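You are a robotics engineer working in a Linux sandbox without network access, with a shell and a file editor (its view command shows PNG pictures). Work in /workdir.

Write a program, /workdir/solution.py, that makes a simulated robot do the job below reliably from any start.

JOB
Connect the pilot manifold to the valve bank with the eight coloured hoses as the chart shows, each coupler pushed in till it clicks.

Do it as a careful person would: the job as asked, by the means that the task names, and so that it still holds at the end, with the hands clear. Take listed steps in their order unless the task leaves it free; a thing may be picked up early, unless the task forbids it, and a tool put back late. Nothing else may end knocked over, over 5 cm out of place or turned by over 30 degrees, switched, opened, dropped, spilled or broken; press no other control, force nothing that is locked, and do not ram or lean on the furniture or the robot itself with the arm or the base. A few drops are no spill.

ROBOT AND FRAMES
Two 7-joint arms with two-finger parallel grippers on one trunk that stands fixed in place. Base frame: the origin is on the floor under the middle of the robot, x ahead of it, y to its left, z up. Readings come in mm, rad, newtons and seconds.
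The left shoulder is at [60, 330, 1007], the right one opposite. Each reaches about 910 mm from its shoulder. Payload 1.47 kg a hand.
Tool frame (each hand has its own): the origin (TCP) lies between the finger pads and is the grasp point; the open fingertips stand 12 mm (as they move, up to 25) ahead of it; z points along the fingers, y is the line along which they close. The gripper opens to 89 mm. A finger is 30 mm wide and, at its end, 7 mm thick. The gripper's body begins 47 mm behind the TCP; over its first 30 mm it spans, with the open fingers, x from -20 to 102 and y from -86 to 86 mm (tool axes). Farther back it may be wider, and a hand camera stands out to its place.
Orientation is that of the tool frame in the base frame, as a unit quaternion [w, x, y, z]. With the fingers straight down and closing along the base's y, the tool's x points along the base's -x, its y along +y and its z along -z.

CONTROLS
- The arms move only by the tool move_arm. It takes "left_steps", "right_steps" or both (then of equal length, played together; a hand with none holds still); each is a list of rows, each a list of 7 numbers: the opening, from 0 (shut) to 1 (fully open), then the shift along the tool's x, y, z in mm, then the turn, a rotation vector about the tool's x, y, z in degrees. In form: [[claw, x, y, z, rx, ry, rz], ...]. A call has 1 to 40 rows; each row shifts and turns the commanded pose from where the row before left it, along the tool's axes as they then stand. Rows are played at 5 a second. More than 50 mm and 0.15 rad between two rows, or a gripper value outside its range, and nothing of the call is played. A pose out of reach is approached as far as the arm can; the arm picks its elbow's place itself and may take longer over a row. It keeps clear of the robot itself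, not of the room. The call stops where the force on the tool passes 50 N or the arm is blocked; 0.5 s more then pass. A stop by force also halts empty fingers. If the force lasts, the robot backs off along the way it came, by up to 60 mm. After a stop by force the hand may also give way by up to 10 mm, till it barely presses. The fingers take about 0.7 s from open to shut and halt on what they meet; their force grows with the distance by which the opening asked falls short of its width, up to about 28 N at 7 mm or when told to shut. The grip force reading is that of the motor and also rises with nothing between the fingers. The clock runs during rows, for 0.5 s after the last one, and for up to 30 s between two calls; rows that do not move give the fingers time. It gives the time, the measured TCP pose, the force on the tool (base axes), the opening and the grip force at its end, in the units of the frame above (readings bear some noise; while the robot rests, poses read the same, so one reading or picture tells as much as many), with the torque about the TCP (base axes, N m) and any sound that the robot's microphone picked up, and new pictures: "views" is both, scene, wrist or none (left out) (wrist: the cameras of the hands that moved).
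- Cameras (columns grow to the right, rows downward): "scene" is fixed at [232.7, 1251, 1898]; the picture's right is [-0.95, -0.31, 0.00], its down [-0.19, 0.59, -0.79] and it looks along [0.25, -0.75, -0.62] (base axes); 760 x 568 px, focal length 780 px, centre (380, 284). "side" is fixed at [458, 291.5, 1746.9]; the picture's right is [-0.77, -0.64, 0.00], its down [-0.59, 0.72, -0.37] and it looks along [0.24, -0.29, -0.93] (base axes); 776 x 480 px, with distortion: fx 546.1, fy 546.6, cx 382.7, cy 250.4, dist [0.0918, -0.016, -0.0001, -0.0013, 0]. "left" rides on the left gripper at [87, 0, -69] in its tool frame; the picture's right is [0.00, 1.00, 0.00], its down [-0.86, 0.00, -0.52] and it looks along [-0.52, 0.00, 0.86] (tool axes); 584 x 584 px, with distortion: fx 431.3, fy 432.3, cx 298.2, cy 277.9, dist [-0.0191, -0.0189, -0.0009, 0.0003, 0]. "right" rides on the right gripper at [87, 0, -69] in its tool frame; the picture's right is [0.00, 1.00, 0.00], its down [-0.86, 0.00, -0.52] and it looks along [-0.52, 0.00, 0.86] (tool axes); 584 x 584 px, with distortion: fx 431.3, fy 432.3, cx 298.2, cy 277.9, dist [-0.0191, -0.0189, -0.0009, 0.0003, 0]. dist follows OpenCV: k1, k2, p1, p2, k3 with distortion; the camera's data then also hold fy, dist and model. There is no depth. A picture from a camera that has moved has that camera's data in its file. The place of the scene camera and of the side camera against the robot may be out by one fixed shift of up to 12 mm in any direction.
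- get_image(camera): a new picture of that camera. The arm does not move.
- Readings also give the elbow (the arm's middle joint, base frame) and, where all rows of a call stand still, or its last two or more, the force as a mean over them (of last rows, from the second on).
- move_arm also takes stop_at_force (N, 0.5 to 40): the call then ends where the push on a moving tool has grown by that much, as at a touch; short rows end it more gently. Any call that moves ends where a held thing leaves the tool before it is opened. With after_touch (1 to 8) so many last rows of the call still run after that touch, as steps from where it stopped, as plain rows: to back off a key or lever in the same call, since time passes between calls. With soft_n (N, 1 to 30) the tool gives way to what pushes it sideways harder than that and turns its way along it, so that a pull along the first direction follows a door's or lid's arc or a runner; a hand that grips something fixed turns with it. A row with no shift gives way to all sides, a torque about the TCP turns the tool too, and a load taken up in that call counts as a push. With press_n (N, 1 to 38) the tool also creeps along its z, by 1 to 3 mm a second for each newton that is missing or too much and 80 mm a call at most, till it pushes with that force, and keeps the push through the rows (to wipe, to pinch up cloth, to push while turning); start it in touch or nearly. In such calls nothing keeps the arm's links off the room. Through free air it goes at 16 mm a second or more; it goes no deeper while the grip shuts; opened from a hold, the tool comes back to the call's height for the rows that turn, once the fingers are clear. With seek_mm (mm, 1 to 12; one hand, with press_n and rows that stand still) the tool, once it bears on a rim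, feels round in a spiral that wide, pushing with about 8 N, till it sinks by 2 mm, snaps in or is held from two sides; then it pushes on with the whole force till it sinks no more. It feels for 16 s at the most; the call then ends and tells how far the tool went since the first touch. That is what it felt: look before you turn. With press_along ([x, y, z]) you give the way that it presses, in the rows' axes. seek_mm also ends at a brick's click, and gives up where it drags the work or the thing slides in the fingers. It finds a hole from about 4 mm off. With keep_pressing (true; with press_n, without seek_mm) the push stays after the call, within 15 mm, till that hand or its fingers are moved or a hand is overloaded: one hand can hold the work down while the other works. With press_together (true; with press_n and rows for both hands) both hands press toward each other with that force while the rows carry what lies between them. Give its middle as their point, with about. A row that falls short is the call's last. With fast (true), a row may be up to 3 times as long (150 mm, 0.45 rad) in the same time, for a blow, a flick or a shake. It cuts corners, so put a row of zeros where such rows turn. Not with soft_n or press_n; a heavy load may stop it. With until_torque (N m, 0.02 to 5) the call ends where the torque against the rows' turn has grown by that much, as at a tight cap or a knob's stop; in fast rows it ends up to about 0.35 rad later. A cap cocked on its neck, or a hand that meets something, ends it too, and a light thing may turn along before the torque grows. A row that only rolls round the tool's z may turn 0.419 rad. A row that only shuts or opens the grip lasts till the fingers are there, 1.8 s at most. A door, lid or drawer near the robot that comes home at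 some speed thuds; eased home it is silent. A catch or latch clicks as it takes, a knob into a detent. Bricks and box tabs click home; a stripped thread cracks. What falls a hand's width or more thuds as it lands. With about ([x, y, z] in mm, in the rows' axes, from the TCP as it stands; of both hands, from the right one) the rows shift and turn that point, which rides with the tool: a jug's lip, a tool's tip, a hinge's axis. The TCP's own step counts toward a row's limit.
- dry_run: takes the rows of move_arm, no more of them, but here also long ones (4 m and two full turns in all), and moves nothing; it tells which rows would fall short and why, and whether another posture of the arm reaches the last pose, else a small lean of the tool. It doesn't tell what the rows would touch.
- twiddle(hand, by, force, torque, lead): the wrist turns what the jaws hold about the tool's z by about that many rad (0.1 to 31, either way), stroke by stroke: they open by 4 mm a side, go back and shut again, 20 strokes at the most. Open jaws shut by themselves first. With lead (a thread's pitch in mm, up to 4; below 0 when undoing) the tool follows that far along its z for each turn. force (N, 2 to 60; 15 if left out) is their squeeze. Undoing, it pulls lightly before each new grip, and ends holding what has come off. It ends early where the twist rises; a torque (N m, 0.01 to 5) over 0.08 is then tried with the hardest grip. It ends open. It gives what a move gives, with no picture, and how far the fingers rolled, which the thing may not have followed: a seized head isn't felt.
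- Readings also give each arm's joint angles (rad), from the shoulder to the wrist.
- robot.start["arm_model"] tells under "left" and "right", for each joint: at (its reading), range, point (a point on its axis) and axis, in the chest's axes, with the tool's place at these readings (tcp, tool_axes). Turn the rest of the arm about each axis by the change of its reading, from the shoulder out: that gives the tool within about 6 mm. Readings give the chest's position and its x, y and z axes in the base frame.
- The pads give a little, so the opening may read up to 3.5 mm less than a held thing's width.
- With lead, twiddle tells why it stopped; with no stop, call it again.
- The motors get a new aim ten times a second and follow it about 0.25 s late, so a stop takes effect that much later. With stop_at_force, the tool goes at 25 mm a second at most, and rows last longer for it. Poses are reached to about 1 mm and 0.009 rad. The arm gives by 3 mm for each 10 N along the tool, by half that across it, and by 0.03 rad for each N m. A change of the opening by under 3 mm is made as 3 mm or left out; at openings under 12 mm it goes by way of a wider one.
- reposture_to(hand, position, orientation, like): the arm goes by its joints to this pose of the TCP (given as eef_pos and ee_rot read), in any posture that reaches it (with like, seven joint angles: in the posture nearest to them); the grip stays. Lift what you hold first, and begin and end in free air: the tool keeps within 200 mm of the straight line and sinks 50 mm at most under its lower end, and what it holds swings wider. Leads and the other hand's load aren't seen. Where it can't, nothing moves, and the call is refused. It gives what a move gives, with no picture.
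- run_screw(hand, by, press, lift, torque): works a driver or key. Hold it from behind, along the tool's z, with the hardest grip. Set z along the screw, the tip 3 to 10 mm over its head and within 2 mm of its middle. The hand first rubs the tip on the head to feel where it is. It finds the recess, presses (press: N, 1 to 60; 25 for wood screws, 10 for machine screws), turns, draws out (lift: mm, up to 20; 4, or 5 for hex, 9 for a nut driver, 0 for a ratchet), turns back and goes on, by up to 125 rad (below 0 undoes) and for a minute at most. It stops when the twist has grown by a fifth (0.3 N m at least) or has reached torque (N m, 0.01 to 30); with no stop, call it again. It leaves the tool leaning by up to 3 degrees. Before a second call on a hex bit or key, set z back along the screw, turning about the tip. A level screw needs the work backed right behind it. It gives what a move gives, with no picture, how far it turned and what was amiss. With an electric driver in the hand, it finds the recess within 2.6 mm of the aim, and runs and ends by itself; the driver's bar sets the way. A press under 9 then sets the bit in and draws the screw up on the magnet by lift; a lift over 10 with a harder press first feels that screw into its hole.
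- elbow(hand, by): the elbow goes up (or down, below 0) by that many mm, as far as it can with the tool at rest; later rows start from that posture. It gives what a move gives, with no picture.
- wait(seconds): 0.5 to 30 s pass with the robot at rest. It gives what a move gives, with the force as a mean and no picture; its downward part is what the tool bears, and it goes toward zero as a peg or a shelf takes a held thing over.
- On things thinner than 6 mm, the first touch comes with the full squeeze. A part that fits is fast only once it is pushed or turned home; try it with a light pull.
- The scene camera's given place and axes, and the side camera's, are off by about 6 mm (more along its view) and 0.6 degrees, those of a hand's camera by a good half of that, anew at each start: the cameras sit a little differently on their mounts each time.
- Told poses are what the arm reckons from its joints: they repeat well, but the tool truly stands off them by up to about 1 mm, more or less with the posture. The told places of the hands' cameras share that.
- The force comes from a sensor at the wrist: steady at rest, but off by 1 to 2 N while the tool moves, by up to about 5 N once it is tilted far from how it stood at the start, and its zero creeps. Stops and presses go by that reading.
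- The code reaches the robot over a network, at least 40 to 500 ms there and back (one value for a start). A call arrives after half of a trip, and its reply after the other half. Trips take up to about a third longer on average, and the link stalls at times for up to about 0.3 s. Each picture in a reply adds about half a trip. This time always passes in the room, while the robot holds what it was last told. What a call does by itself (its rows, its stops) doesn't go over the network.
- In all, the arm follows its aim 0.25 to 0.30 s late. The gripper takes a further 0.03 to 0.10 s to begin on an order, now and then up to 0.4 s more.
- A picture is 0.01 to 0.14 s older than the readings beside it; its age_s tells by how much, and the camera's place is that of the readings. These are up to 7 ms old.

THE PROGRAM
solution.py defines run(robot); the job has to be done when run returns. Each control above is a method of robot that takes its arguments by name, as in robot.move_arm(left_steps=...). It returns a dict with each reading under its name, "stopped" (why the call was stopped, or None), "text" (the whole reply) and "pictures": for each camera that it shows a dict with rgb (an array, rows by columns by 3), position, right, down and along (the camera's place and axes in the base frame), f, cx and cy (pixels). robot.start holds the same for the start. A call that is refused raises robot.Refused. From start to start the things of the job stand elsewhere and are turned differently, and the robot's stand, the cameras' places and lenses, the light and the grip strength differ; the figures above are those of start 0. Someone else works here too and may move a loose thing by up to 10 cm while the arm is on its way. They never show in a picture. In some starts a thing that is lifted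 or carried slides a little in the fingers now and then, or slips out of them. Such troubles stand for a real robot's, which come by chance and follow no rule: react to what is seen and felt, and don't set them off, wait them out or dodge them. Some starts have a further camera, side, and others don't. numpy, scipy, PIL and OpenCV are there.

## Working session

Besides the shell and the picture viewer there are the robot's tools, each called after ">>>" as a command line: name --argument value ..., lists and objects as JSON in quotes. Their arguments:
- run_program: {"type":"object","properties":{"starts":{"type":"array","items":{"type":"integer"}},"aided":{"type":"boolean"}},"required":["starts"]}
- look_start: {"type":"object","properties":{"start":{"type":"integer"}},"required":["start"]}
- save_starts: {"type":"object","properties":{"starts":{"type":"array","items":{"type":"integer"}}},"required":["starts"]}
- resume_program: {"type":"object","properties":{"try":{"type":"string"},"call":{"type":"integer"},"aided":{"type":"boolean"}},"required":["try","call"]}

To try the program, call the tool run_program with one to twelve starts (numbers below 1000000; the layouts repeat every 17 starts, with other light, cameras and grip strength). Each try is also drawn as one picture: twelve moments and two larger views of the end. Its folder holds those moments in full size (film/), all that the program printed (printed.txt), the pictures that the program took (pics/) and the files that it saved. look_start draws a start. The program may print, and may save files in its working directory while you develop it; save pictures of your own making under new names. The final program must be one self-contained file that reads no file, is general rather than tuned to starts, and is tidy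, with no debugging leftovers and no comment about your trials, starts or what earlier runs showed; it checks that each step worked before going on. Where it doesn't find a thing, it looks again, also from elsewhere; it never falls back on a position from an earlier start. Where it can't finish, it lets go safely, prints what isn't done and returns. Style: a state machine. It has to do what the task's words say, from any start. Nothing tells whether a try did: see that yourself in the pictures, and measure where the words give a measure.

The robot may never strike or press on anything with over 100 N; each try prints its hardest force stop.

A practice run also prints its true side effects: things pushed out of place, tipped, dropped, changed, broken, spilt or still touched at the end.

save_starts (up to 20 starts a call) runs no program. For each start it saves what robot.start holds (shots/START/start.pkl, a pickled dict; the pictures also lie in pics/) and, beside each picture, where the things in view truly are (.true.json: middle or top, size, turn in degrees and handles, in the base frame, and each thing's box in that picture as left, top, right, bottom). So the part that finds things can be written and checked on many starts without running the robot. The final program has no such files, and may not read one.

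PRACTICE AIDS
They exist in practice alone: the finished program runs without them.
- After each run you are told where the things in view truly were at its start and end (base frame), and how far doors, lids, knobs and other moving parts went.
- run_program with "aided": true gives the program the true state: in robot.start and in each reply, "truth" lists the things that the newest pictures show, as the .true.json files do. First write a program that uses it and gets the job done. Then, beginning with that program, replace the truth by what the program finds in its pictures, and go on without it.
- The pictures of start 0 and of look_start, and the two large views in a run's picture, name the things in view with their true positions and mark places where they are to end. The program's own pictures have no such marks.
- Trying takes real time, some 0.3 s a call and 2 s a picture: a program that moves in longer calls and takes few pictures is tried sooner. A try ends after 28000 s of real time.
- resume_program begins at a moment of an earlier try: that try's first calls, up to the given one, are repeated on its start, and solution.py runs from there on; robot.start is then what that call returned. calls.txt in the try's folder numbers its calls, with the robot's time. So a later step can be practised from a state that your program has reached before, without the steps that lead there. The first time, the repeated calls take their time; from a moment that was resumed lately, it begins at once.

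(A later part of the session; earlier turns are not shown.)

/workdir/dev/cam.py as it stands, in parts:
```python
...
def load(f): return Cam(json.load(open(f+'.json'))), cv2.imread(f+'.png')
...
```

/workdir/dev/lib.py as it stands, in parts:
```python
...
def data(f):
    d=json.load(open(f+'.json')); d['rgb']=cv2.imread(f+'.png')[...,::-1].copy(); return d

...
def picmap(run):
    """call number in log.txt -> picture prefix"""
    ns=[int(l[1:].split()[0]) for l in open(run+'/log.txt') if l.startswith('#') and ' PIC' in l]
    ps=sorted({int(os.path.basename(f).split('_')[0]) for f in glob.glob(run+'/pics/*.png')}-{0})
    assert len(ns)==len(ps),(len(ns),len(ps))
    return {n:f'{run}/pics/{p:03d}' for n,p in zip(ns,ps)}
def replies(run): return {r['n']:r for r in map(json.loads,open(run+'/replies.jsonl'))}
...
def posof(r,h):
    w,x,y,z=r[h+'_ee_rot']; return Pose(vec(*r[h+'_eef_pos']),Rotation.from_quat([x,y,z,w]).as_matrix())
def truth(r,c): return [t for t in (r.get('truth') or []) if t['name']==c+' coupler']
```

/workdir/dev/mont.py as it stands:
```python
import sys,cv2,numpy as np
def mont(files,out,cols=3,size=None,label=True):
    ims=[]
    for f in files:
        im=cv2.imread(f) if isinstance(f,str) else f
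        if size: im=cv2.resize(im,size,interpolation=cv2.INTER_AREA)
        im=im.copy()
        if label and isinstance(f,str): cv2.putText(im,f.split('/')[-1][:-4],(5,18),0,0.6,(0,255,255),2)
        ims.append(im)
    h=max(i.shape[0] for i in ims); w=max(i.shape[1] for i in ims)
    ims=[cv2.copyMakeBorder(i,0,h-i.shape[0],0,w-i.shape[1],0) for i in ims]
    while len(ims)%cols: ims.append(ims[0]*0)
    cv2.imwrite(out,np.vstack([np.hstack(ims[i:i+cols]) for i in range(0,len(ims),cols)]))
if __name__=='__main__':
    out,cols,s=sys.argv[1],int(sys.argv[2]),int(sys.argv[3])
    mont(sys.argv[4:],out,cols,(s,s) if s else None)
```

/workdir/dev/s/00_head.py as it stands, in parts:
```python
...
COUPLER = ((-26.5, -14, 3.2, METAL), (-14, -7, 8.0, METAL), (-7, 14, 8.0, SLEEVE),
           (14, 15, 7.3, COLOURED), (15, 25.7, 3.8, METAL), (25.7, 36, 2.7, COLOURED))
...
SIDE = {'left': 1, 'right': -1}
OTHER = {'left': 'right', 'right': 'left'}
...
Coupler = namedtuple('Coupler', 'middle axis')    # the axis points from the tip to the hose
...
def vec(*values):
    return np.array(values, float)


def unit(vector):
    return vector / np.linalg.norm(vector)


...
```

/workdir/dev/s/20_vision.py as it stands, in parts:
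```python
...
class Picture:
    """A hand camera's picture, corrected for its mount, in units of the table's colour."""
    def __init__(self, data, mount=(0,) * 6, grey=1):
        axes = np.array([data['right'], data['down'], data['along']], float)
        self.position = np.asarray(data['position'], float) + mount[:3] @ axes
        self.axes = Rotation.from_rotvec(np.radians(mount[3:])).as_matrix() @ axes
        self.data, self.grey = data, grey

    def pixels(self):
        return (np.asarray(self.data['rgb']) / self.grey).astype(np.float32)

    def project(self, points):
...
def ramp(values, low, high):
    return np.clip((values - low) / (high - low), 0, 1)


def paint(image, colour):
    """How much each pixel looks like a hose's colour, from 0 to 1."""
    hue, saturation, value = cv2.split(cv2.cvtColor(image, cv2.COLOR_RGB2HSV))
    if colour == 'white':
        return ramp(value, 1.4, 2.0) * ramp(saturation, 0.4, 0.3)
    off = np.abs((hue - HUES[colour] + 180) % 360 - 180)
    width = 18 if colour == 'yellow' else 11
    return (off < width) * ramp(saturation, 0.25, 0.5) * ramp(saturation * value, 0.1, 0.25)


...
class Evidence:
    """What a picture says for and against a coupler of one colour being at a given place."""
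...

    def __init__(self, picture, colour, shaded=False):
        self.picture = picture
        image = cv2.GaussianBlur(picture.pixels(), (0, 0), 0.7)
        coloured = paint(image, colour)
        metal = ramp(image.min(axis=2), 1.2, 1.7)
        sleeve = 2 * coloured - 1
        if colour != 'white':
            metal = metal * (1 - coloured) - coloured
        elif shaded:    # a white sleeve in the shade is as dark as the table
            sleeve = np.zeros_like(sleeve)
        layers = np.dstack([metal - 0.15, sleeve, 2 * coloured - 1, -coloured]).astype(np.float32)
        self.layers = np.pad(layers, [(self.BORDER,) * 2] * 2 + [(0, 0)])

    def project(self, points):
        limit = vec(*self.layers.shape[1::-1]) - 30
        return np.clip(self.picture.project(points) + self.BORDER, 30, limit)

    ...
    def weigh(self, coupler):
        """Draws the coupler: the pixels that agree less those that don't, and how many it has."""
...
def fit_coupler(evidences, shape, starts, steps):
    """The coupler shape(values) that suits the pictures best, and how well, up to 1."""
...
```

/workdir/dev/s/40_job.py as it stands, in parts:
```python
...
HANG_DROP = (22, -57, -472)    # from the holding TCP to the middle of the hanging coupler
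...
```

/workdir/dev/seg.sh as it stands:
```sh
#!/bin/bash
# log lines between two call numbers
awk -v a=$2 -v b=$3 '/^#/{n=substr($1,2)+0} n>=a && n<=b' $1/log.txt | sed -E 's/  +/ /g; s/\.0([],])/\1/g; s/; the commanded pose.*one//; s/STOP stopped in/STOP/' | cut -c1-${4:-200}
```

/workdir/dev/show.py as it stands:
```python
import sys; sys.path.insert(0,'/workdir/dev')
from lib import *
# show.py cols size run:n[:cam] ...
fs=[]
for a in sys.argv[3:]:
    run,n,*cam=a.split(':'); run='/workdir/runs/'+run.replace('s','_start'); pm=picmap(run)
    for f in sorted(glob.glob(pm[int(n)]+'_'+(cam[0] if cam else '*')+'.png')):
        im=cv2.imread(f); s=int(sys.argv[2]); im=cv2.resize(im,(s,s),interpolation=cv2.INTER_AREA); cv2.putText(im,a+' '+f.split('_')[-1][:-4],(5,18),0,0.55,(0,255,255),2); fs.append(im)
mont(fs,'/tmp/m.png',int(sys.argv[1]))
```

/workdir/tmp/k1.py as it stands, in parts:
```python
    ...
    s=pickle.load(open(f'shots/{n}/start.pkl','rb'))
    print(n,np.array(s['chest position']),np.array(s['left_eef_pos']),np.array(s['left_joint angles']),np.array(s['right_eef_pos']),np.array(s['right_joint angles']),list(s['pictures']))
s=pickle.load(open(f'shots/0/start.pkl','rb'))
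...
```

View /tmp/m.png

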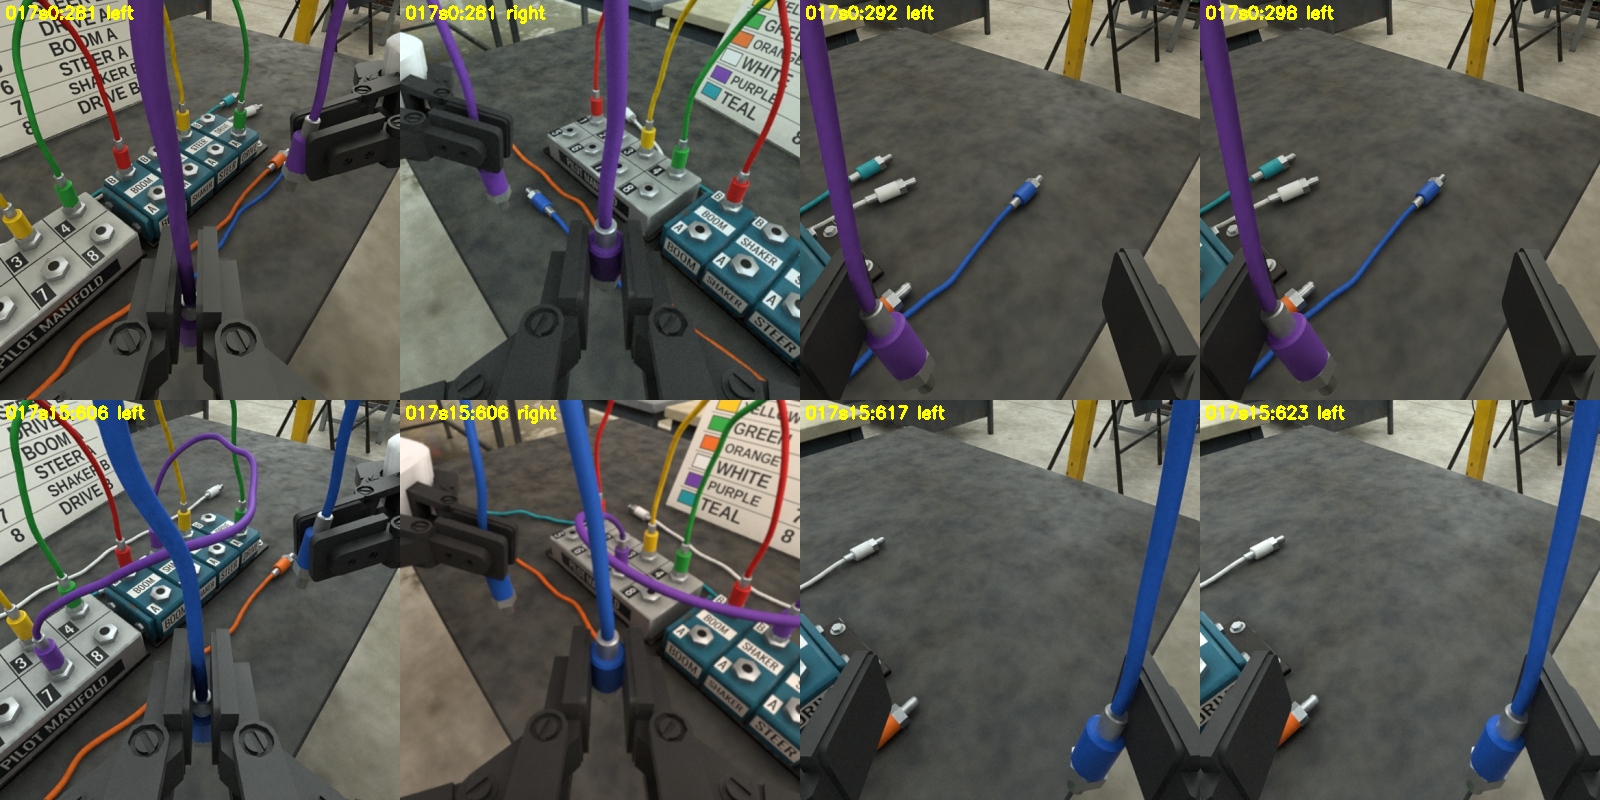

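```bash
cd /workdir && dev/seg.sh runs/017_start15 284 320 230; python3 dev/show.py 4 400 017s15:295 017s15:296 017s15:303 017s15:313 017s15:323
```

```text
#284 repo t=635.9 | r [ 540.1 -150. 919.5] F[ 1. -0.7 1.2] g88.8
#285 move t=638.5 | r [537.3 190.9 866.1] F[ 1.5 -1.8 1.1] g88.8
#286 move t=640.0 | l [ 620.5 469.6 1226.6] F[ 0.6 0.7 -1.4] g16.4
#287 move t=648.6 | l [ 620.5 470.5 1251.8] F[ 0.4 1. -1.3] g16.4
#288 move t=653.6 | l [ 584.9 330.1 1329.1] F[ 0.4 1.2 -1. ] g16.4
 STATE catch purple
#289 move t=654.6 | r [533.8 220.7 852.4] F[ 1.6 -1.7 0.8] g88.8 PIC 
#290 move t=656.1 | r [594.4 222.9 873.9] F[ 1.5 -1.5 1.2] g88.8 PIC 
 hanging [612.6 285.1 856.3] [ 1.1 2.4 57.2] 0.13
 STATE steady purple
#291 move t=658.6 | r [613.6 281.4 866.8] F[ 1.6 -1.8 1.2] g88.8
#292 move t=663.9 | r [566.6 321.6 868.2] F[ 1.6 -1.9 1. ] g88.8
#293 move t=672.3 | r [602.3 291.1 868.6] F[ 1.6 -2. 1.1] g88.8
#294 move t=674.3 | r [564.8 221.4 868.1] F[ 1.5 -1.9 0.9] g88.8
 STATE catch purple
#295 move t=675.3 | r [533.7 221.2 852.5] F[ 1.6 -2.2 1. ] g88.8 PIC 
#296 move t=676.7 | r [594.1 222.3 872.6] F[ 1.4 -1.7 0.8] g88.8 PIC 
 hanging [607.1 273.1 854.2] [-1.4 -1.6 57.3] 0.48
#297 move t=679.0 | r [596.1 259.8 864.4] F[ 1.7 -1.4 0.7] g88.8
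#298 move t=680.4 | r [595.6 260.2 864.3] F[ 1.7 -1.8 0.8] g14.4
 STATE bring purple
#299 move t=683.5 | l [ 569.7 140.4 1168.6] F[ 0.2 1. -1. ] g16.4 | r [540.6 -65.4 900.3] F[ 1.7 -1.8 0.6] g14.4
 STATE turn_level purple
#300 repo t=684.8 | l [ 560. 143.2 1085.3] F[ 0.2 1.1 -0.8] g16.4
#301 repo t=686.2 | l [ 550.2 146.9 1002.2] F[-0.1 1.1 -0.9] g16.4
#302 repo t=688.2 HEARD thud | l [540.4 150.4 918.8] F[-0.5 1.7 -1.1] g4.1
 STATE gauge purple
#303 move t=689.6 | l [539.5 64.9 899.4] F[-0.4 2.2 -0.7] g4.1 | r [539.8 -65. 898.5] F[ 1.9 -1.9 0.7] g14.4 PIC 
 held right [-4.6 -0. 19.6] 1.32 0.23 world [551.3 -51.3 889.3]
 STATE turn_up purple
#304 move t=691.5 | r [ 540.6 -150.5 919.8] F[ 1.1 -0.8 0.7] g14.4
#305 repo t=693.6 | r [ 550.3 -147.3 1003.4] F[0.2 0.4 0.5] g14.4
#306 repo t=695.0 | r [ 560.5 -143.7 1086.3] F[-0.3 1.1 0.8] g14.4
#307 repo t=696.4 | r [ 567.9 -134.5 1160.9] F[ -2.3 9.2 -10.7] g14.4
 STATE hand_back purple
#308 move t=699.0 STOP row 11 (right hand): the arm was blocked | l [ 587.9 -190.9 893.3] F[1.1 0.7 4. ] g4.1 | r [ 572.2 -289.9 1206.2] F[-0.5 4.3 -5.4] g14.8
 TROUBLE stopped in row 11 (right hand): the arm was blocked
 STATE bring purple
#309 move t=701.4 | l [537.7 59.6 901.9] F[ 2.1 -6.8 11.4] g4.1 | r [ 570.2 -136.3 1160. ] F[ -3.4 9.5 -11.4] g14.8
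 OFF right 9.91 1.52
 OFF left 6.46 0.83
 STATE turn_level purple
#310 repo t=702.8 | r [ 561. -141.1 1080.4] F[-0.2 0.8 0.6] g14.8
#311 repo t=704.2 | r [ 549.7 -145.5 999.5] F[0.6 0.3 0.9] g14.4
#312 repo t=706.2 | r [ 539.8 -150.3 919.9] F[ 1. -0.8 0.6] g14.4
 STATE gauge purple
#313 move t=707.6 | l [540.5 65.2 899. ] F[-0.6 1.9 -0.8] g4.1 | r [540.3 -64.8 898.1] F[ 2. -1.9 0.3] g14.4 PIC 
 held right [-3.9 -0. 19.7] -23.28 0.26 world [552. -50.9 889.5]
 STATE turn_up purple
#314 move t=709.4 | r [ 540.2 -150.4 920. ] F[ 0.9 -0.5 0.5] g14.4
#315 repo t=711.3 | r [ 550.3 -147.4 1003.7] F[0.2 0.3 0.5] g14.8
#316 repo t=712.7 | r [ 560. -143.4 1086.8] F[-0.1 1.4 0.4] g14.8
#317 repo t=714.1 | r [ 568.5 -135.1 1162.2] F[-2.6 7.8 -8.6] g14.4
 STATE hand_back purple
#318 move t=716.7 STOP row 11 (right hand): the arm was blocked | l [ 586.5 -196.7 892. ] F[-1.3 -0.2 2.2] g4.1 | r [ 575.5 -298.1 1204.5] F[ 0.2 1.6 -5.4] g14.8
 TROUBLE stopped in row 11 (right hand): the arm was blocked
 STATE bring purple
#319 move t=719.1 | l [540. 62.2 905.5] F[ 1.4 -5.3 9.6] g4.1 | r [ 567.3 -132.1 1165.4] F[ -2.6 7.8 -10. ] g14.4
 OFF right 9.17 1.32
 OFF left 6.9 0.61
 STATE turn_level purple
#320 repo t=720.5 | r [ 558.2 -137.8 1084. ] F[-0.2 0.7 0.5] g14.4
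```

View /tmp/m.png

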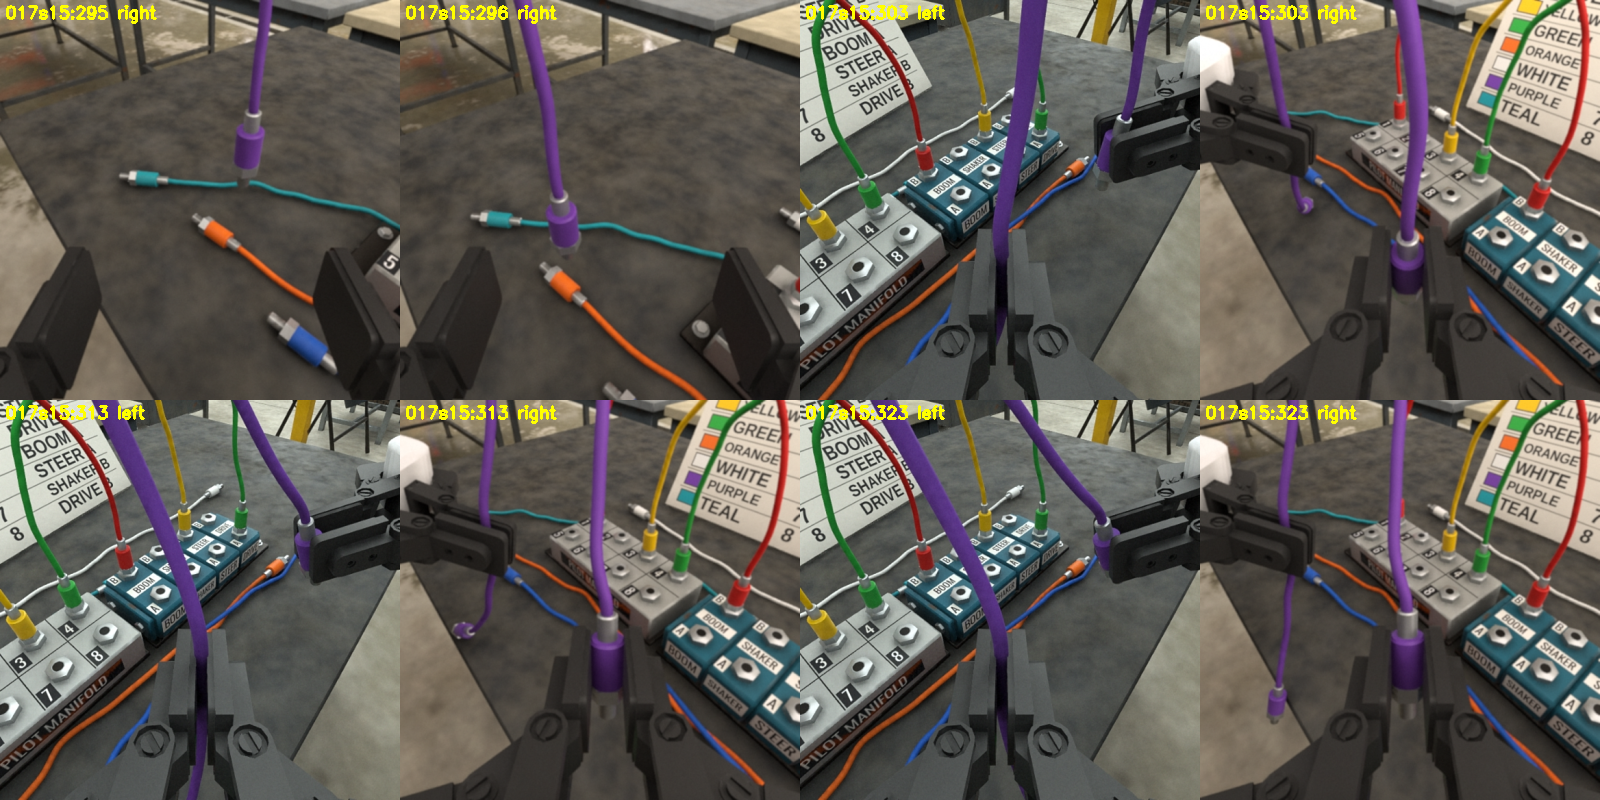

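```bash
cd /workdir && grep -A1 -E "^#(840|841|846|847|881|882|957|958) " runs/017_start15/log.txt | cut -c1-200; grep calibrated runs/017_start*/log.txt | cut -c1-420; python3 dev/show.py 4 400 017s15:840 017s15:841 017s15:846 017s15:847 017s15:881 017s15:882 017s15:957 017s15:958
```

```text
#840 move t=1914.5 | l [ 533.9 -219.7  853.2] F[-0.7  1.6 -0.7] g88.8 PIC 
#841 move t=1916.6 | l [ 593.1 -223.7  872.5] F[-0.5  1.4 -0.6] g88.8 PIC 
   hanging [ 605.6 -275.8  857.5] [-3.3  4.3 57. ] -0.01
--
#846 move t=1935.8 | l [ 534.4 -220.1  852.4] F[-0.5  1.6 -0.5] g88.8 PIC 
#847 move t=1937.1 | l [ 593.5 -223.1  873.1] F[-0.4  1.1 -0.6] g88.8 PIC 
   hanging [ 606.  -275.   857.3] [-3.3  3.4 57.1] 0.24
--
#881 move t=2043.4 | l [ 533.5 -220.6  852.5] F[-0.5  1.5 -0.4] g88.8 PIC 
#882 move t=2044.7 | l [ 594.9 -223.1  873.2] F[-0.7  1.5 -0.6] g88.8 PIC 
   hanging [ 606.3 -275.7  858.9] [-3.9  3.1 57.1] 0.09
--
#957 move t=2276.5 | l [ 534.2 -220.9  852.8] F[-0.4  1.9 -0.5] g88.8 PIC 
#958 move t=2277.8 | l [ 594.1 -222.1  872.9] F[-0.4  1.8 -0.7] g88.8 PIC 
   hanging [ 616.4 -274.3  855.6] [-3.1 -1.9 57.2] 0.42
runs/017_start0/log.txt:   calibrated [701.7  -1.2 789.5] -0.1 {'left': array([ 4.6,  1. ,  4. , -0.2, -0.2,  0.1]), 'right': array([ 0.2,  2.3, -1.5, -0.2,  0.1, -0.3])} {'left': array([68.9, 68. , 60.9], dtype=float32), 'right': array([72.4, 78.9, 74.5], dtype=float32)}
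runs/017_start15/log.txt:   calibrated [702.5  -1.1 788.2] -0.07 {'left': array([ 1.1, -0.7,  2.8, -0. , -0.2, -0.2]), 'right': array([-1.7, -2.6, -3.7,  0.1,  0.1,  0.1])} {'left': array([76.8, 79.1, 74.8], dtype=float32), 'right': array([96.1, 91.1, 83.8], dtype=float32)}
runs/017_start5/log.txt:   calibrated [702.2   0.5 788.9] 0.1 {'left': array([-0.1,  0.4,  9.6, -0.3, -0.1, -0. ]), 'right': array([ 0.2,  2.7, -2.9,  0.2, -0.2,  0.4])} {'left': array([101. ,  99.1,  92.2], dtype=float32), 'right': array([81.9, 85.4, 81. ], dtype=float32)}
runs/017_start8/log.txt:   calibrated [702.5   0.3 789.3] 0.11 {'left': array([-0.1,  1.7, -1.1,  0.1, -0.1,  0.4]), 'right': array([-4.3, -0.6, -0.7,  0.1, -0.1, -0.1])} {'left': array([76.6, 72.4, 66.9], dtype=float32), 'right': array([73.2, 72.2, 67.5], dtype=float32)}
```

View /tmp/m.png

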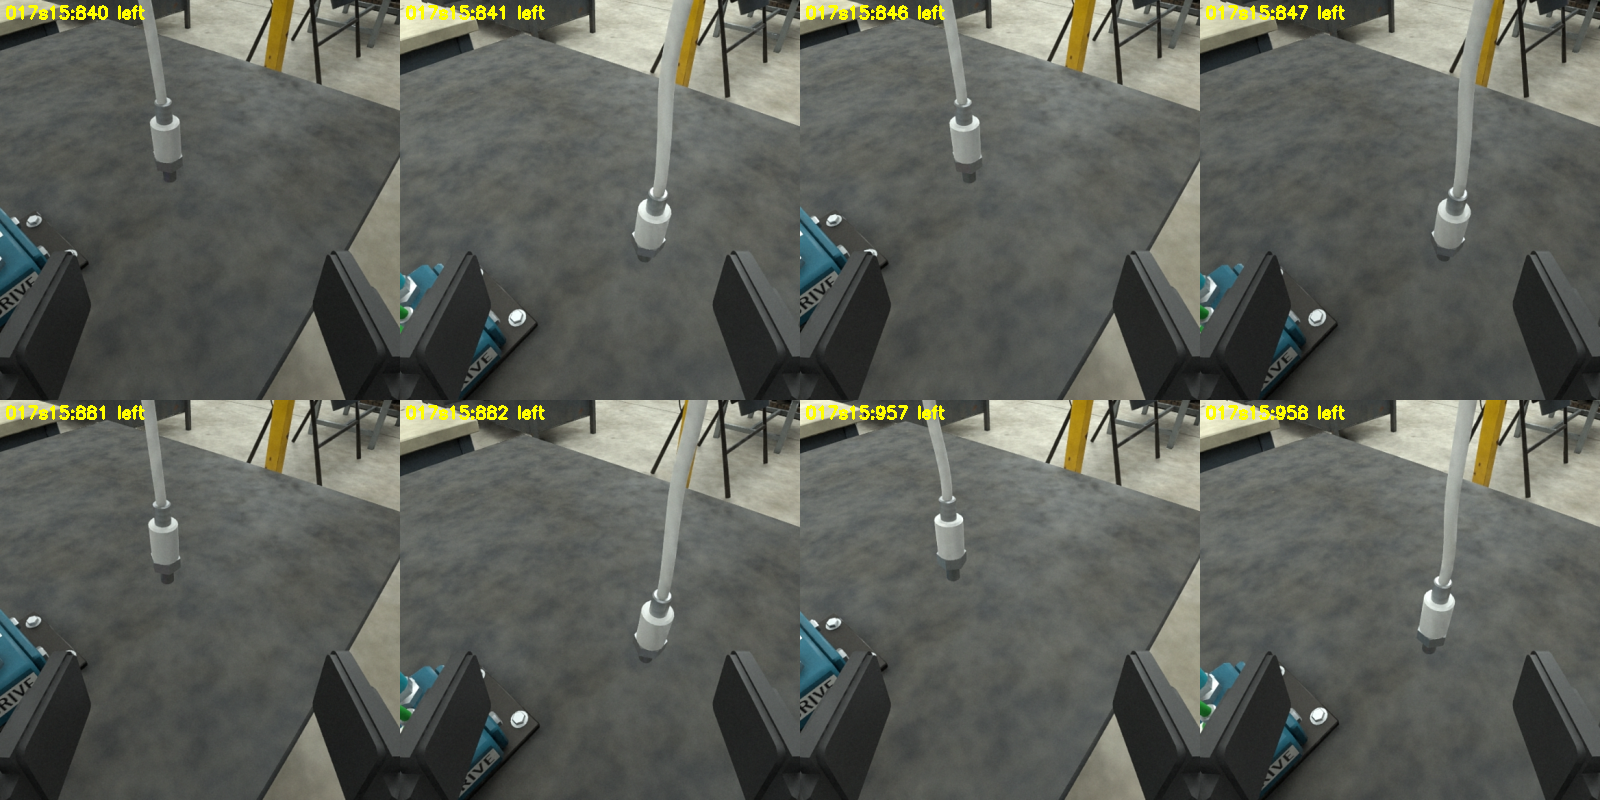

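```bash
cd /workdir && cat > /tmp/wh.py <<'E'
import sys; sys.path.insert(0,'/workdir/dev')
from lib import *
def hangs(run):
    L=open(run+'/log.txt').read().split('\n'); n=0; c=None; out=[]
    for l in L:
        if l.startswith('#'): n=int(l[1:].split()[0])
        elif l.startswith('   STATE'): c=l.split()[2]
        elif l.startswith('   hanging'):
            v=[float(x) for x in re.findall(r'-?\d+\.?\d*',l)]
            out.append((n,c,Coupler(vec(*v[:3]),unit(vec(*v[3:6]))),v[6]))
    return out
if __name__=='__main__':
  for run in sorted(glob.glob('/workdir/runs/01[3-7]_start*')):
    if not os.path.exists(run+'/cal.pkl'): continue
    try: pm=picmap(run)
    except Exception as e: print(run,e); continue
    b,mounts,grey=pickle.load(open(run+'/cal.pkl','rb')); k=0
    for n,c,cp,q in hangs(run):
        if c!='white': continue
        k+=1
        if k>3: break
        h='left' if cp.middle[1]<0 else 'right'; s=''
        for m in (n-1,n):
            p=Picture(data(pm[m]+'_'+h),mounts[h],grey[h]); im=cv2.GaussianBlur(p.pixels(),(0,0),1).max(axis=2)
            to=unit(np.cross(np.cross(cp.axis,p.position-cp.middle),cp.axis)); ac=np.cross(cp.axis,to)
            pts=np.array([cp.middle+cp.axis*a+8*(np.cos(t)*to+np.sin(t)*ac) for a in range(-4,12,2) for t in np.linspace(-.9,.9,7)])
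            uv=p.project(pts); v=ndimage.map_coordinates(im,uv.T[::-1],order=1)
            u0=p.project(cp.middle).astype(int); bg=im[max(u0[1]-70,0):u0[1]+70,u0[0]-70:u0[0]+70]
            s+=f' | sleeve {np.percentile(v,[10,50,90])} bg {np.percentile(bg,[10,50,75])} mid {np.median(im[150:450,150:450]):.2f}'
        print(run[-11:],n,h[0],q,s)
E
python3 /tmp/wh.py
```

```text
/016_start0 546 r 0.43  | sleeve [1.9  1.99 2.53] bg [0.91 1.02 1.11] mid 0.95 | sleeve [1.87 2.22 2.48] bg [0.88 1.   1.16] mid 0.97
/016_start0 598 l -0.45  | sleeve [1.85 2.58 2.71] bg [1.35 1.92 2.67] mid 1.18 | sleeve [1.19 1.28 1.91] bg [1.14 1.26 1.33] mid 1.16
/016_start1 416 r 0.42  | sleeve [1.72 2.04 2.76] bg [1.02 1.15 1.24] mid 1.04 | sleeve [1.77 2.34 2.71] bg [0.96 1.09 1.24] mid 1.08
/016_start1 444 r 0.33  | sleeve [1.65 2.01 2.71] bg [0.97 1.09 1.19] mid 1.00 | sleeve [1.71 2.19 2.65] bg [0.9  1.03 1.19] mid 1.03
016_start12 523 r -0.12  | sleeve [1.48 1.57 1.95] bg [0.8  0.91 0.98] mid 0.84 | sleeve [1.36 1.79 2.14] bg [0.89 0.99 1.1 ] mid 1.00
/016_start3 421 l 0.48  | sleeve [1.95 2.09 2.15] bg [1.18 1.32 1.45] mid 1.16 | sleeve [1.92 1.97 2.06] bg [1.07 1.17 1.27] mid 1.20
/016_start3 450 r 0.45  | sleeve [1.93 2.08 2.38] bg [0.96 1.09 1.19] mid 0.99 | sleeve [2.11 2.36 2.53] bg [1.01 1.15 1.29] mid 1.14
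/016_start3 487 r 0.43  | sleeve [1.89 1.96 2.33] bg [0.92 1.05 1.16] mid 0.96 | sleeve [1.92 2.08 2.24] bg [0.89 1.03 1.16] mid 1.03
/016_start5 473 l 0.44  | sleeve [1.87 2.19 2.43] bg [1.25 1.54 1.76] mid 1.13 | sleeve [1.74 1.95 2.37] bg [1.06 1.19 1.36] mid 1.18
/016_start5 494 r -0.12  | sleeve [1.6  1.84 2.39] bg [0.98 1.12 1.23] mid 0.98 | sleeve [0.93 0.99 1.04] bg [0.78 0.91 1.02] mid 0.90
/016_start5 512 r 0.04  | sleeve [1.43 1.63 2.16] bg [0.87 1.   1.1 ] mid 0.88 | sleeve [1.42 1.94 2.3 ] bg [0.86 1.01 1.12] mid 0.98
/016_start8 398 l 0.31  | sleeve [1.62 2.17 2.27] bg [1.05 1.18 1.31] mid 0.99 | sleeve [1.46 1.96 2.28] bg [0.96 1.06 1.14] mid 1.06
/017_start0 685 l 0.44  | sleeve [1.85 1.97 2.08] bg [1.09 1.19 1.27] mid 1.14 | sleeve [2.08 2.15 2.21] bg [1.22 1.33 1.41] mid 1.31
/017_start0 712 r 0.52  | sleeve [1.83 1.98 2.64] bg [0.96 1.08 1.18] mid 1.04 | sleeve [1.74 2.12 2.6 ] bg [0.96 1.07 1.24] mid 1.05
/017_start0 731 r 0.53  | sleeve [1.78 2.09 2.61] bg [0.94 1.06 1.15] mid 1.01 | sleeve [1.7  2.12 2.49] bg [0.92 1.04 1.2 ] mid 1.02
017_start15 841 l -0.01  | sleeve [1.49 1.63 1.83] bg [1.02 1.12 1.2 ] mid 1.07 | sleeve [1.74 1.89 2.18] bg [1.15 1.27 1.36] mid 1.25
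017_start15 847 l 0.24  | sleeve [1.69 1.84 2.06] bg [1.16 1.28 1.37] mid 1.22 | sleeve [1.57 1.74 1.96] bg [1.05 1.15 1.23] mid 1.13
017_start15 853 l 0.28  | sleeve [1.66 1.8  2.03] bg [1.13 1.25 1.34] mid 1.18 | sleeve [1.67 1.83 2.15] bg [1.11 1.22 1.3 ] mid 1.19
/017_start5 616 r 0.39  | sleeve [1.68 1.91 2.58] bg [1.05 1.18 1.26] mid 1.05 | sleeve [1.63 1.95 2.27] bg [0.94 1.1  1.24] mid 1.10
/017_start5 643 r 0.46  | sleeve [1.77 2.06 2.63] bg [1.08 1.22 1.3 ] mid 1.08 | sleeve [1.63 1.92 2.35] bg [0.94 1.09 1.23] mid 1.10
/017_start5 682 r 0.35  | sleeve [1.81 2.08 2.69] bg [1.07 1.21 1.31] mid 1.10 | sleeve [1.53 1.89 2.19] bg [0.87 1.03 1.16] mid 1.04
/017_start8 576 l 0.49  | sleeve [1.6  2.27 2.55] bg [1.09 1.21 1.31] mid 1.12 | sleeve [1.78 2.13 2.33] bg [1.02 1.11 1.19] mid 1.10
/017_start8 603 r 0.41  | sleeve [1.74 1.99 2.4 ] bg [0.96 1.09 1.17] mid 1.03 | sleeve [1.64 2.02 2.45] bg [0.95 1.06 1.21] mid 1.03
```

```bash
cd /workdir && python3 - <<'E'
import re
p='dev/s/20_vision.py'; s=open(p).read()
s=s.replace('''def paint(image, colour):
    """How much each pixel looks like a hose's colour, from 0 to 1."""
    hue, saturation, value = cv2.split(cv2.cvtColor(image, cv2.COLOR_RGB2HSV))
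    if colour == 'white':
        return ramp(value, 1.4, 2.0) * ramp(saturation, 0.4, 0.3)
''','''def paint(image, colour, upright=False):
    """How much each pixel looks like a hose's colour, from 0 to 1."""
    hue, saturation, value = cv2.split(cv2.cvtColor(image, cv2.COLOR_RGB2HSV))
    if colour == 'white' and upright:    # its side gets little light: judge it by its surroundings
        around = cv2.medianBlur(np.uint8(np.clip(80 * value, 1, 255)), 121) / 80
        return ramp(value / around, 1.15, 1.45) * ramp(saturation, 0.4, 0.3)
    if colour == 'white':
        return ramp(value, 1.4, 2.0) * ramp(saturation, 0.4, 0.3)
''')
s=s.replace("def __init__(self, picture, colour, shaded=False):","def __init__(self, picture, colour, upright=False, shaded=False):")
s=s.replace("coloured = paint(image, colour)\n        metal","coloured = paint(image, colour, upright)\n        metal")
open(p,'w').write(s)
E
cat > /tmp/wh2.py <<'E'
import sys; sys.path.insert(0,'/tmp'); sys.path.insert(0,'/workdir/dev')
from lib import *
from wh import hangs
for run in sorted(glob.glob('/workdir/runs/01[67]_start*')):
    pm=picmap(run); R=replies(run)
    b,mounts,grey=pickle.load(open(run+'/cal.pkl','rb')); k=0
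    for n,c,cp,q in hangs(run):
        if c!=sys.argv[1]: continue
        k+=1
        if k>7: break
        h='left' if R[n]['left_eef_pos'][2]<R[n]['right_eef_pos'][2] else 'right'
        ps=[Picture(data(pm[m]+'_'+h),mounts[h],grey[h]) for m in (n-1,n)]
        mid=vec(*R[n][OTHER[h]+'_eef_pos'])+HANG_DROP*vec(1,-SIDE[h],1)
        out=[]
        for up in (False,True):
            ev=[Evidence(p,c,upright=up) for p in ps]
            cp2,q2=fit_coupler(ev,lambda v: Coupler(mid + v[:3], unit(vec(v[3], v[4], 57.3))),[(x, y, 0, 0, 0) for x in range(-54, 55, 6) for y in range(-54, 55, 6)], (3,) * 5)
            out.append(f'{(cp2.middle-mid).round(1)} {(cp2.axis[:2]*57.3).round(0)} q={q2:.2f}')
        print(run[-11:],n,h[0],q,*out,flush=True)
E
python3 /tmp/wh2.py white
```

```text
/016_start0 546 r 0.43 [-3.9  3.6  3.8] [-0. -4.] q=0.54 [-5.   2.1  4.3] [3. 0.] q=0.62
/016_start0 598 l -0.45 [ 70.3 -40.9   4.4] [-11.   3.] q=-0.20 [ 53.9 -28.5  15.7] [-37.  17.] q=0.29
/016_start1 416 r 0.42 [1.1 2.8 0.3] [-2.  0.] q=0.48 [0.5 2.  0.9] [-1.  1.] q=0.63
/016_start1 444 r 0.33 [-4.4 10.5  0.4] [-1.  1.] q=0.38 [-4.9  9.6  0.2] [-1.  2.] q=0.59
016_start12 523 r -0.12 [-0.1  3.7  2.7] [-1.  0.] q=-0.07 [-1.   2.6  2.3] [-1.  1.] q=0.56
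/016_start3 421 l 0.48 [ 0.4 -1.6 -1.1] [-3.  3.] q=0.55 [-0.2 -0.9 -0.7] [-1.  1.] q=0.49
/016_start3 450 r 0.45 [ 5.1 10.9  2.5] [-2. -2.] q=0.56 [ 5.1 11.   2.4] [-2. -2.] q=0.63
/016_start3 487 r 0.43 [-2.4  9.2  2.1] [-3. -3.] q=0.51 [-2.9  8.3  2.4] [-2. -1.] q=0.61
/016_start3 524 r 0.51 [6.4 0.9 2.1] [-2.  2.] q=0.63 [6.4 1.  2.1] [-2.  2.] q=0.67
/016_start3 562 r 0.46 [12.3  5.3  3.1] [-2.  2.] q=0.56 [12.2  4.9  3.5] [-2.  2.] q=0.64
/016_start5 473 l 0.44 [-5.  -3.5  9.2] [1. 4.] q=0.50 [-4.  -4.   8.2] [1. 3.] q=0.13
/016_start5 494 r -0.12 [ 1.4 10.9  3.5] [ 2. -3.] q=-0.27 [-2.2 17.3  4.4] [4. 6.] q=-0.23
/016_start5 512 r 0.04 [-0.7 17.   6.2] [-2. -6.] q=0.10 [-2.2 15.   6.8] [2. 1.] q=0.52
/016_start5 530 r -0.13 [ 1.1 12.4  9.7] [-3. -5.] q=0.06 [-0.2 11.3  9.1] [-2. -5.] q=0.48
/016_start5 559 r 0.19 [-16.7   5.9  13.6] [-5. -6.] q=0.24 [-18.2   4.2  13.8] [-2. -2.] q=0.47
/016_start5 577 r 0.02 [-11.5  11.9   7.6] [-6. -7.] q=0.11 [-14.4   8.6   7.9] [1. 1.] q=0.57
/016_start5 595 r 0.19 [-11.4  12.8   6.9] [-4. -4.] q=0.27 [-14.   10.1   7.6] [1. 1.] q=0.62
/016_start8 398 l 0.31 [ 1.  -4.5 -1.4] [-3.  3.] q=0.41 [-0.2 -3.6 -1.1] [-0.  1.] q=0.48
/017_start0 685 l 0.44 [-0.9 -7.6  0.9] [0. 3.] q=0.45 [-1.4 -6.8  1.6] [1. 2.] q=0.55
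/017_start0 712 r 0.52 [-6.9  5.5  3.6] [-5. -3.] q=0.53 [-8.   4.3  8.6] [-4. -1.] q=0.56
/017_start0 731 r 0.53 [-4.9  5.6  3.4] [-6. -5.] q=0.52 [-5.7  4.4  4.6] [-5. -2.] q=0.63
017_start15 841 l -0.01 [-0.9 -2.8  1.2] [-2.  3.] q=-0.02 [-1.3 -2.2  0.1] [-2.  2.] q=0.42
017_start15 847 l 0.24 [-0.4 -2.2  2.9] [-3.  3.] q=0.23 [-1.  -1.4  0.6] [-3.  3.] q=0.41
017_start15 853 l 0.28 [-1.2 -3.3  3.9] [-3.  3.] q=0.28 [-1.5 -3.1 -0.4] [-3.  3.] q=0.43
017_start15 876 l 0.16 [-0.  -4.3  0.6] [-2.  2.] q=0.16 [-0.1 -4.2 -1.1] [-2.  2.] q=0.39
017_start15 882 l 0.09 [-0.7 -1.7  0.4] [-3.  3.] q=0.08 [-1.  -1.3 -1.2] [-3.  1.] q=0.40
017_start15 888 l 0.21 [-2.8 -4.5  4.8] [-2.  2.] q=0.20 [-3.6 -3.5 -0.4] [-2.  1.] q=0.36
017_start15 911 l 0.16 [ 0.6 -0.6  1.9] [-6.  2.] q=0.15 [-0.5  0.7  1.1] [-3. -1.] q=0.39
/017_start5 616 r 0.39 [-2.5  0.5  7.3] [-0. -3.] q=0.40 [-2.9  0.   7.6] [ 0. -3.] q=0.57
/017_start5 643 r 0.46 [-0.7  5.3  2.2] [ 1. -2.] q=0.47 [-1.4  4.8  2.3] [ 2. -1.] q=0.63
/017_start5 682 r 0.35 [-4.   9.1  0.9] [-1. -4.] q=0.37 [-5.1  7.8  1.3] [ 2. -1.] q=0.64
/017_start8 576 l 0.49 [ 0.4 -2.9  0.1] [-3.  4.] q=0.48 [ 0.1 -2.3 -0.3] [-2.  1.] q=0.53
/017_start8 603 r 0.41 [0.2 7.  0.4] [-2.  1.] q=0.43 [-0.3  6.6  0.2] [-1.  2.] q=0.60
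```

```bash
cd /workdir && cat > /tmp/wh3.py <<'E'
import sys; sys.path.insert(0,'/tmp'); sys.path.insert(0,'/workdir/dev')
from lib import *
from wh import hangs
ims=[]
for a in sys.argv[1:]:
    run,n=a.split(':'); n=int(n); run='/workdir/runs/'+run.replace('s','_start')
    pm=picmap(run); R=replies(run); c=R[n]['colour']
    b,mounts,grey=pickle.load(open(run+'/cal.pkl','rb'))
    h='left' if R[n]['left_eef_pos'][2]<R[n]['right_eef_pos'][2] else 'right'
    ps=[Picture(data(pm[m]+'_'+h),mounts[h],grey[h]) for m in (n-1,n)]
    mid=vec(*R[n][OTHER[h]+'_eef_pos'])+HANG_DROP*vec(1,-SIDE[h],1)
    ev=[Evidence(p,c,upright=True) for p in ps]
    cp,q=fit_coupler(ev,lambda v: Coupler(mid + v[:3], unit(vec(v[3], v[4], 57.3))),[(x, y, 0, 0, 0) for x in range(-54, 55, 6) for y in range(-54, 55, 6)], (3,) * 5)
    for p,e in zip(ps,ev):
        u=p.project(cp.middle).astype(int); S=2
        for im in (p.data['rgb'][...,::-1], np.uint8(np.dstack([(e.layers[300:-300,300:-300,2]+1)*127]*3))):
            im=cv2.copyMakeBorder(im,100,100,100,100,0)[u[1]:u[1]+200,u[0]+20:u[0]+180]; im=cv2.resize(im,None,fx=S,fy=S)
            ac=unit(np.cross(cp.axis,p.position-cp.middle)); circ=[np.cos(t)*ac+np.sin(t)*np.cross(cp.axis,ac) for t in np.arange(16)*np.pi/8]
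            for a0,a1,r,_ in COUPLER:
                o=(p.project(np.array([cp.middle+cp.axis*z+r*k for z in (a0,a1) for k in circ]))-u+(80,100))*S
                cv2.polylines(im,[cv2.convexHull(np.int32(o))],True,(0,0,255),1)
            cv2.putText(im,f'{a} {np.divide(*e.weigh(cp)):.2f}',(5,18),0,0.55,(0,255,255),2); ims.append(im)
mont(ims,'/tmp/m.png',4)
E
python3 /tmp/wh3.py 016s5:473 017s0:712 017s15:841
```

```text
(no output)
```

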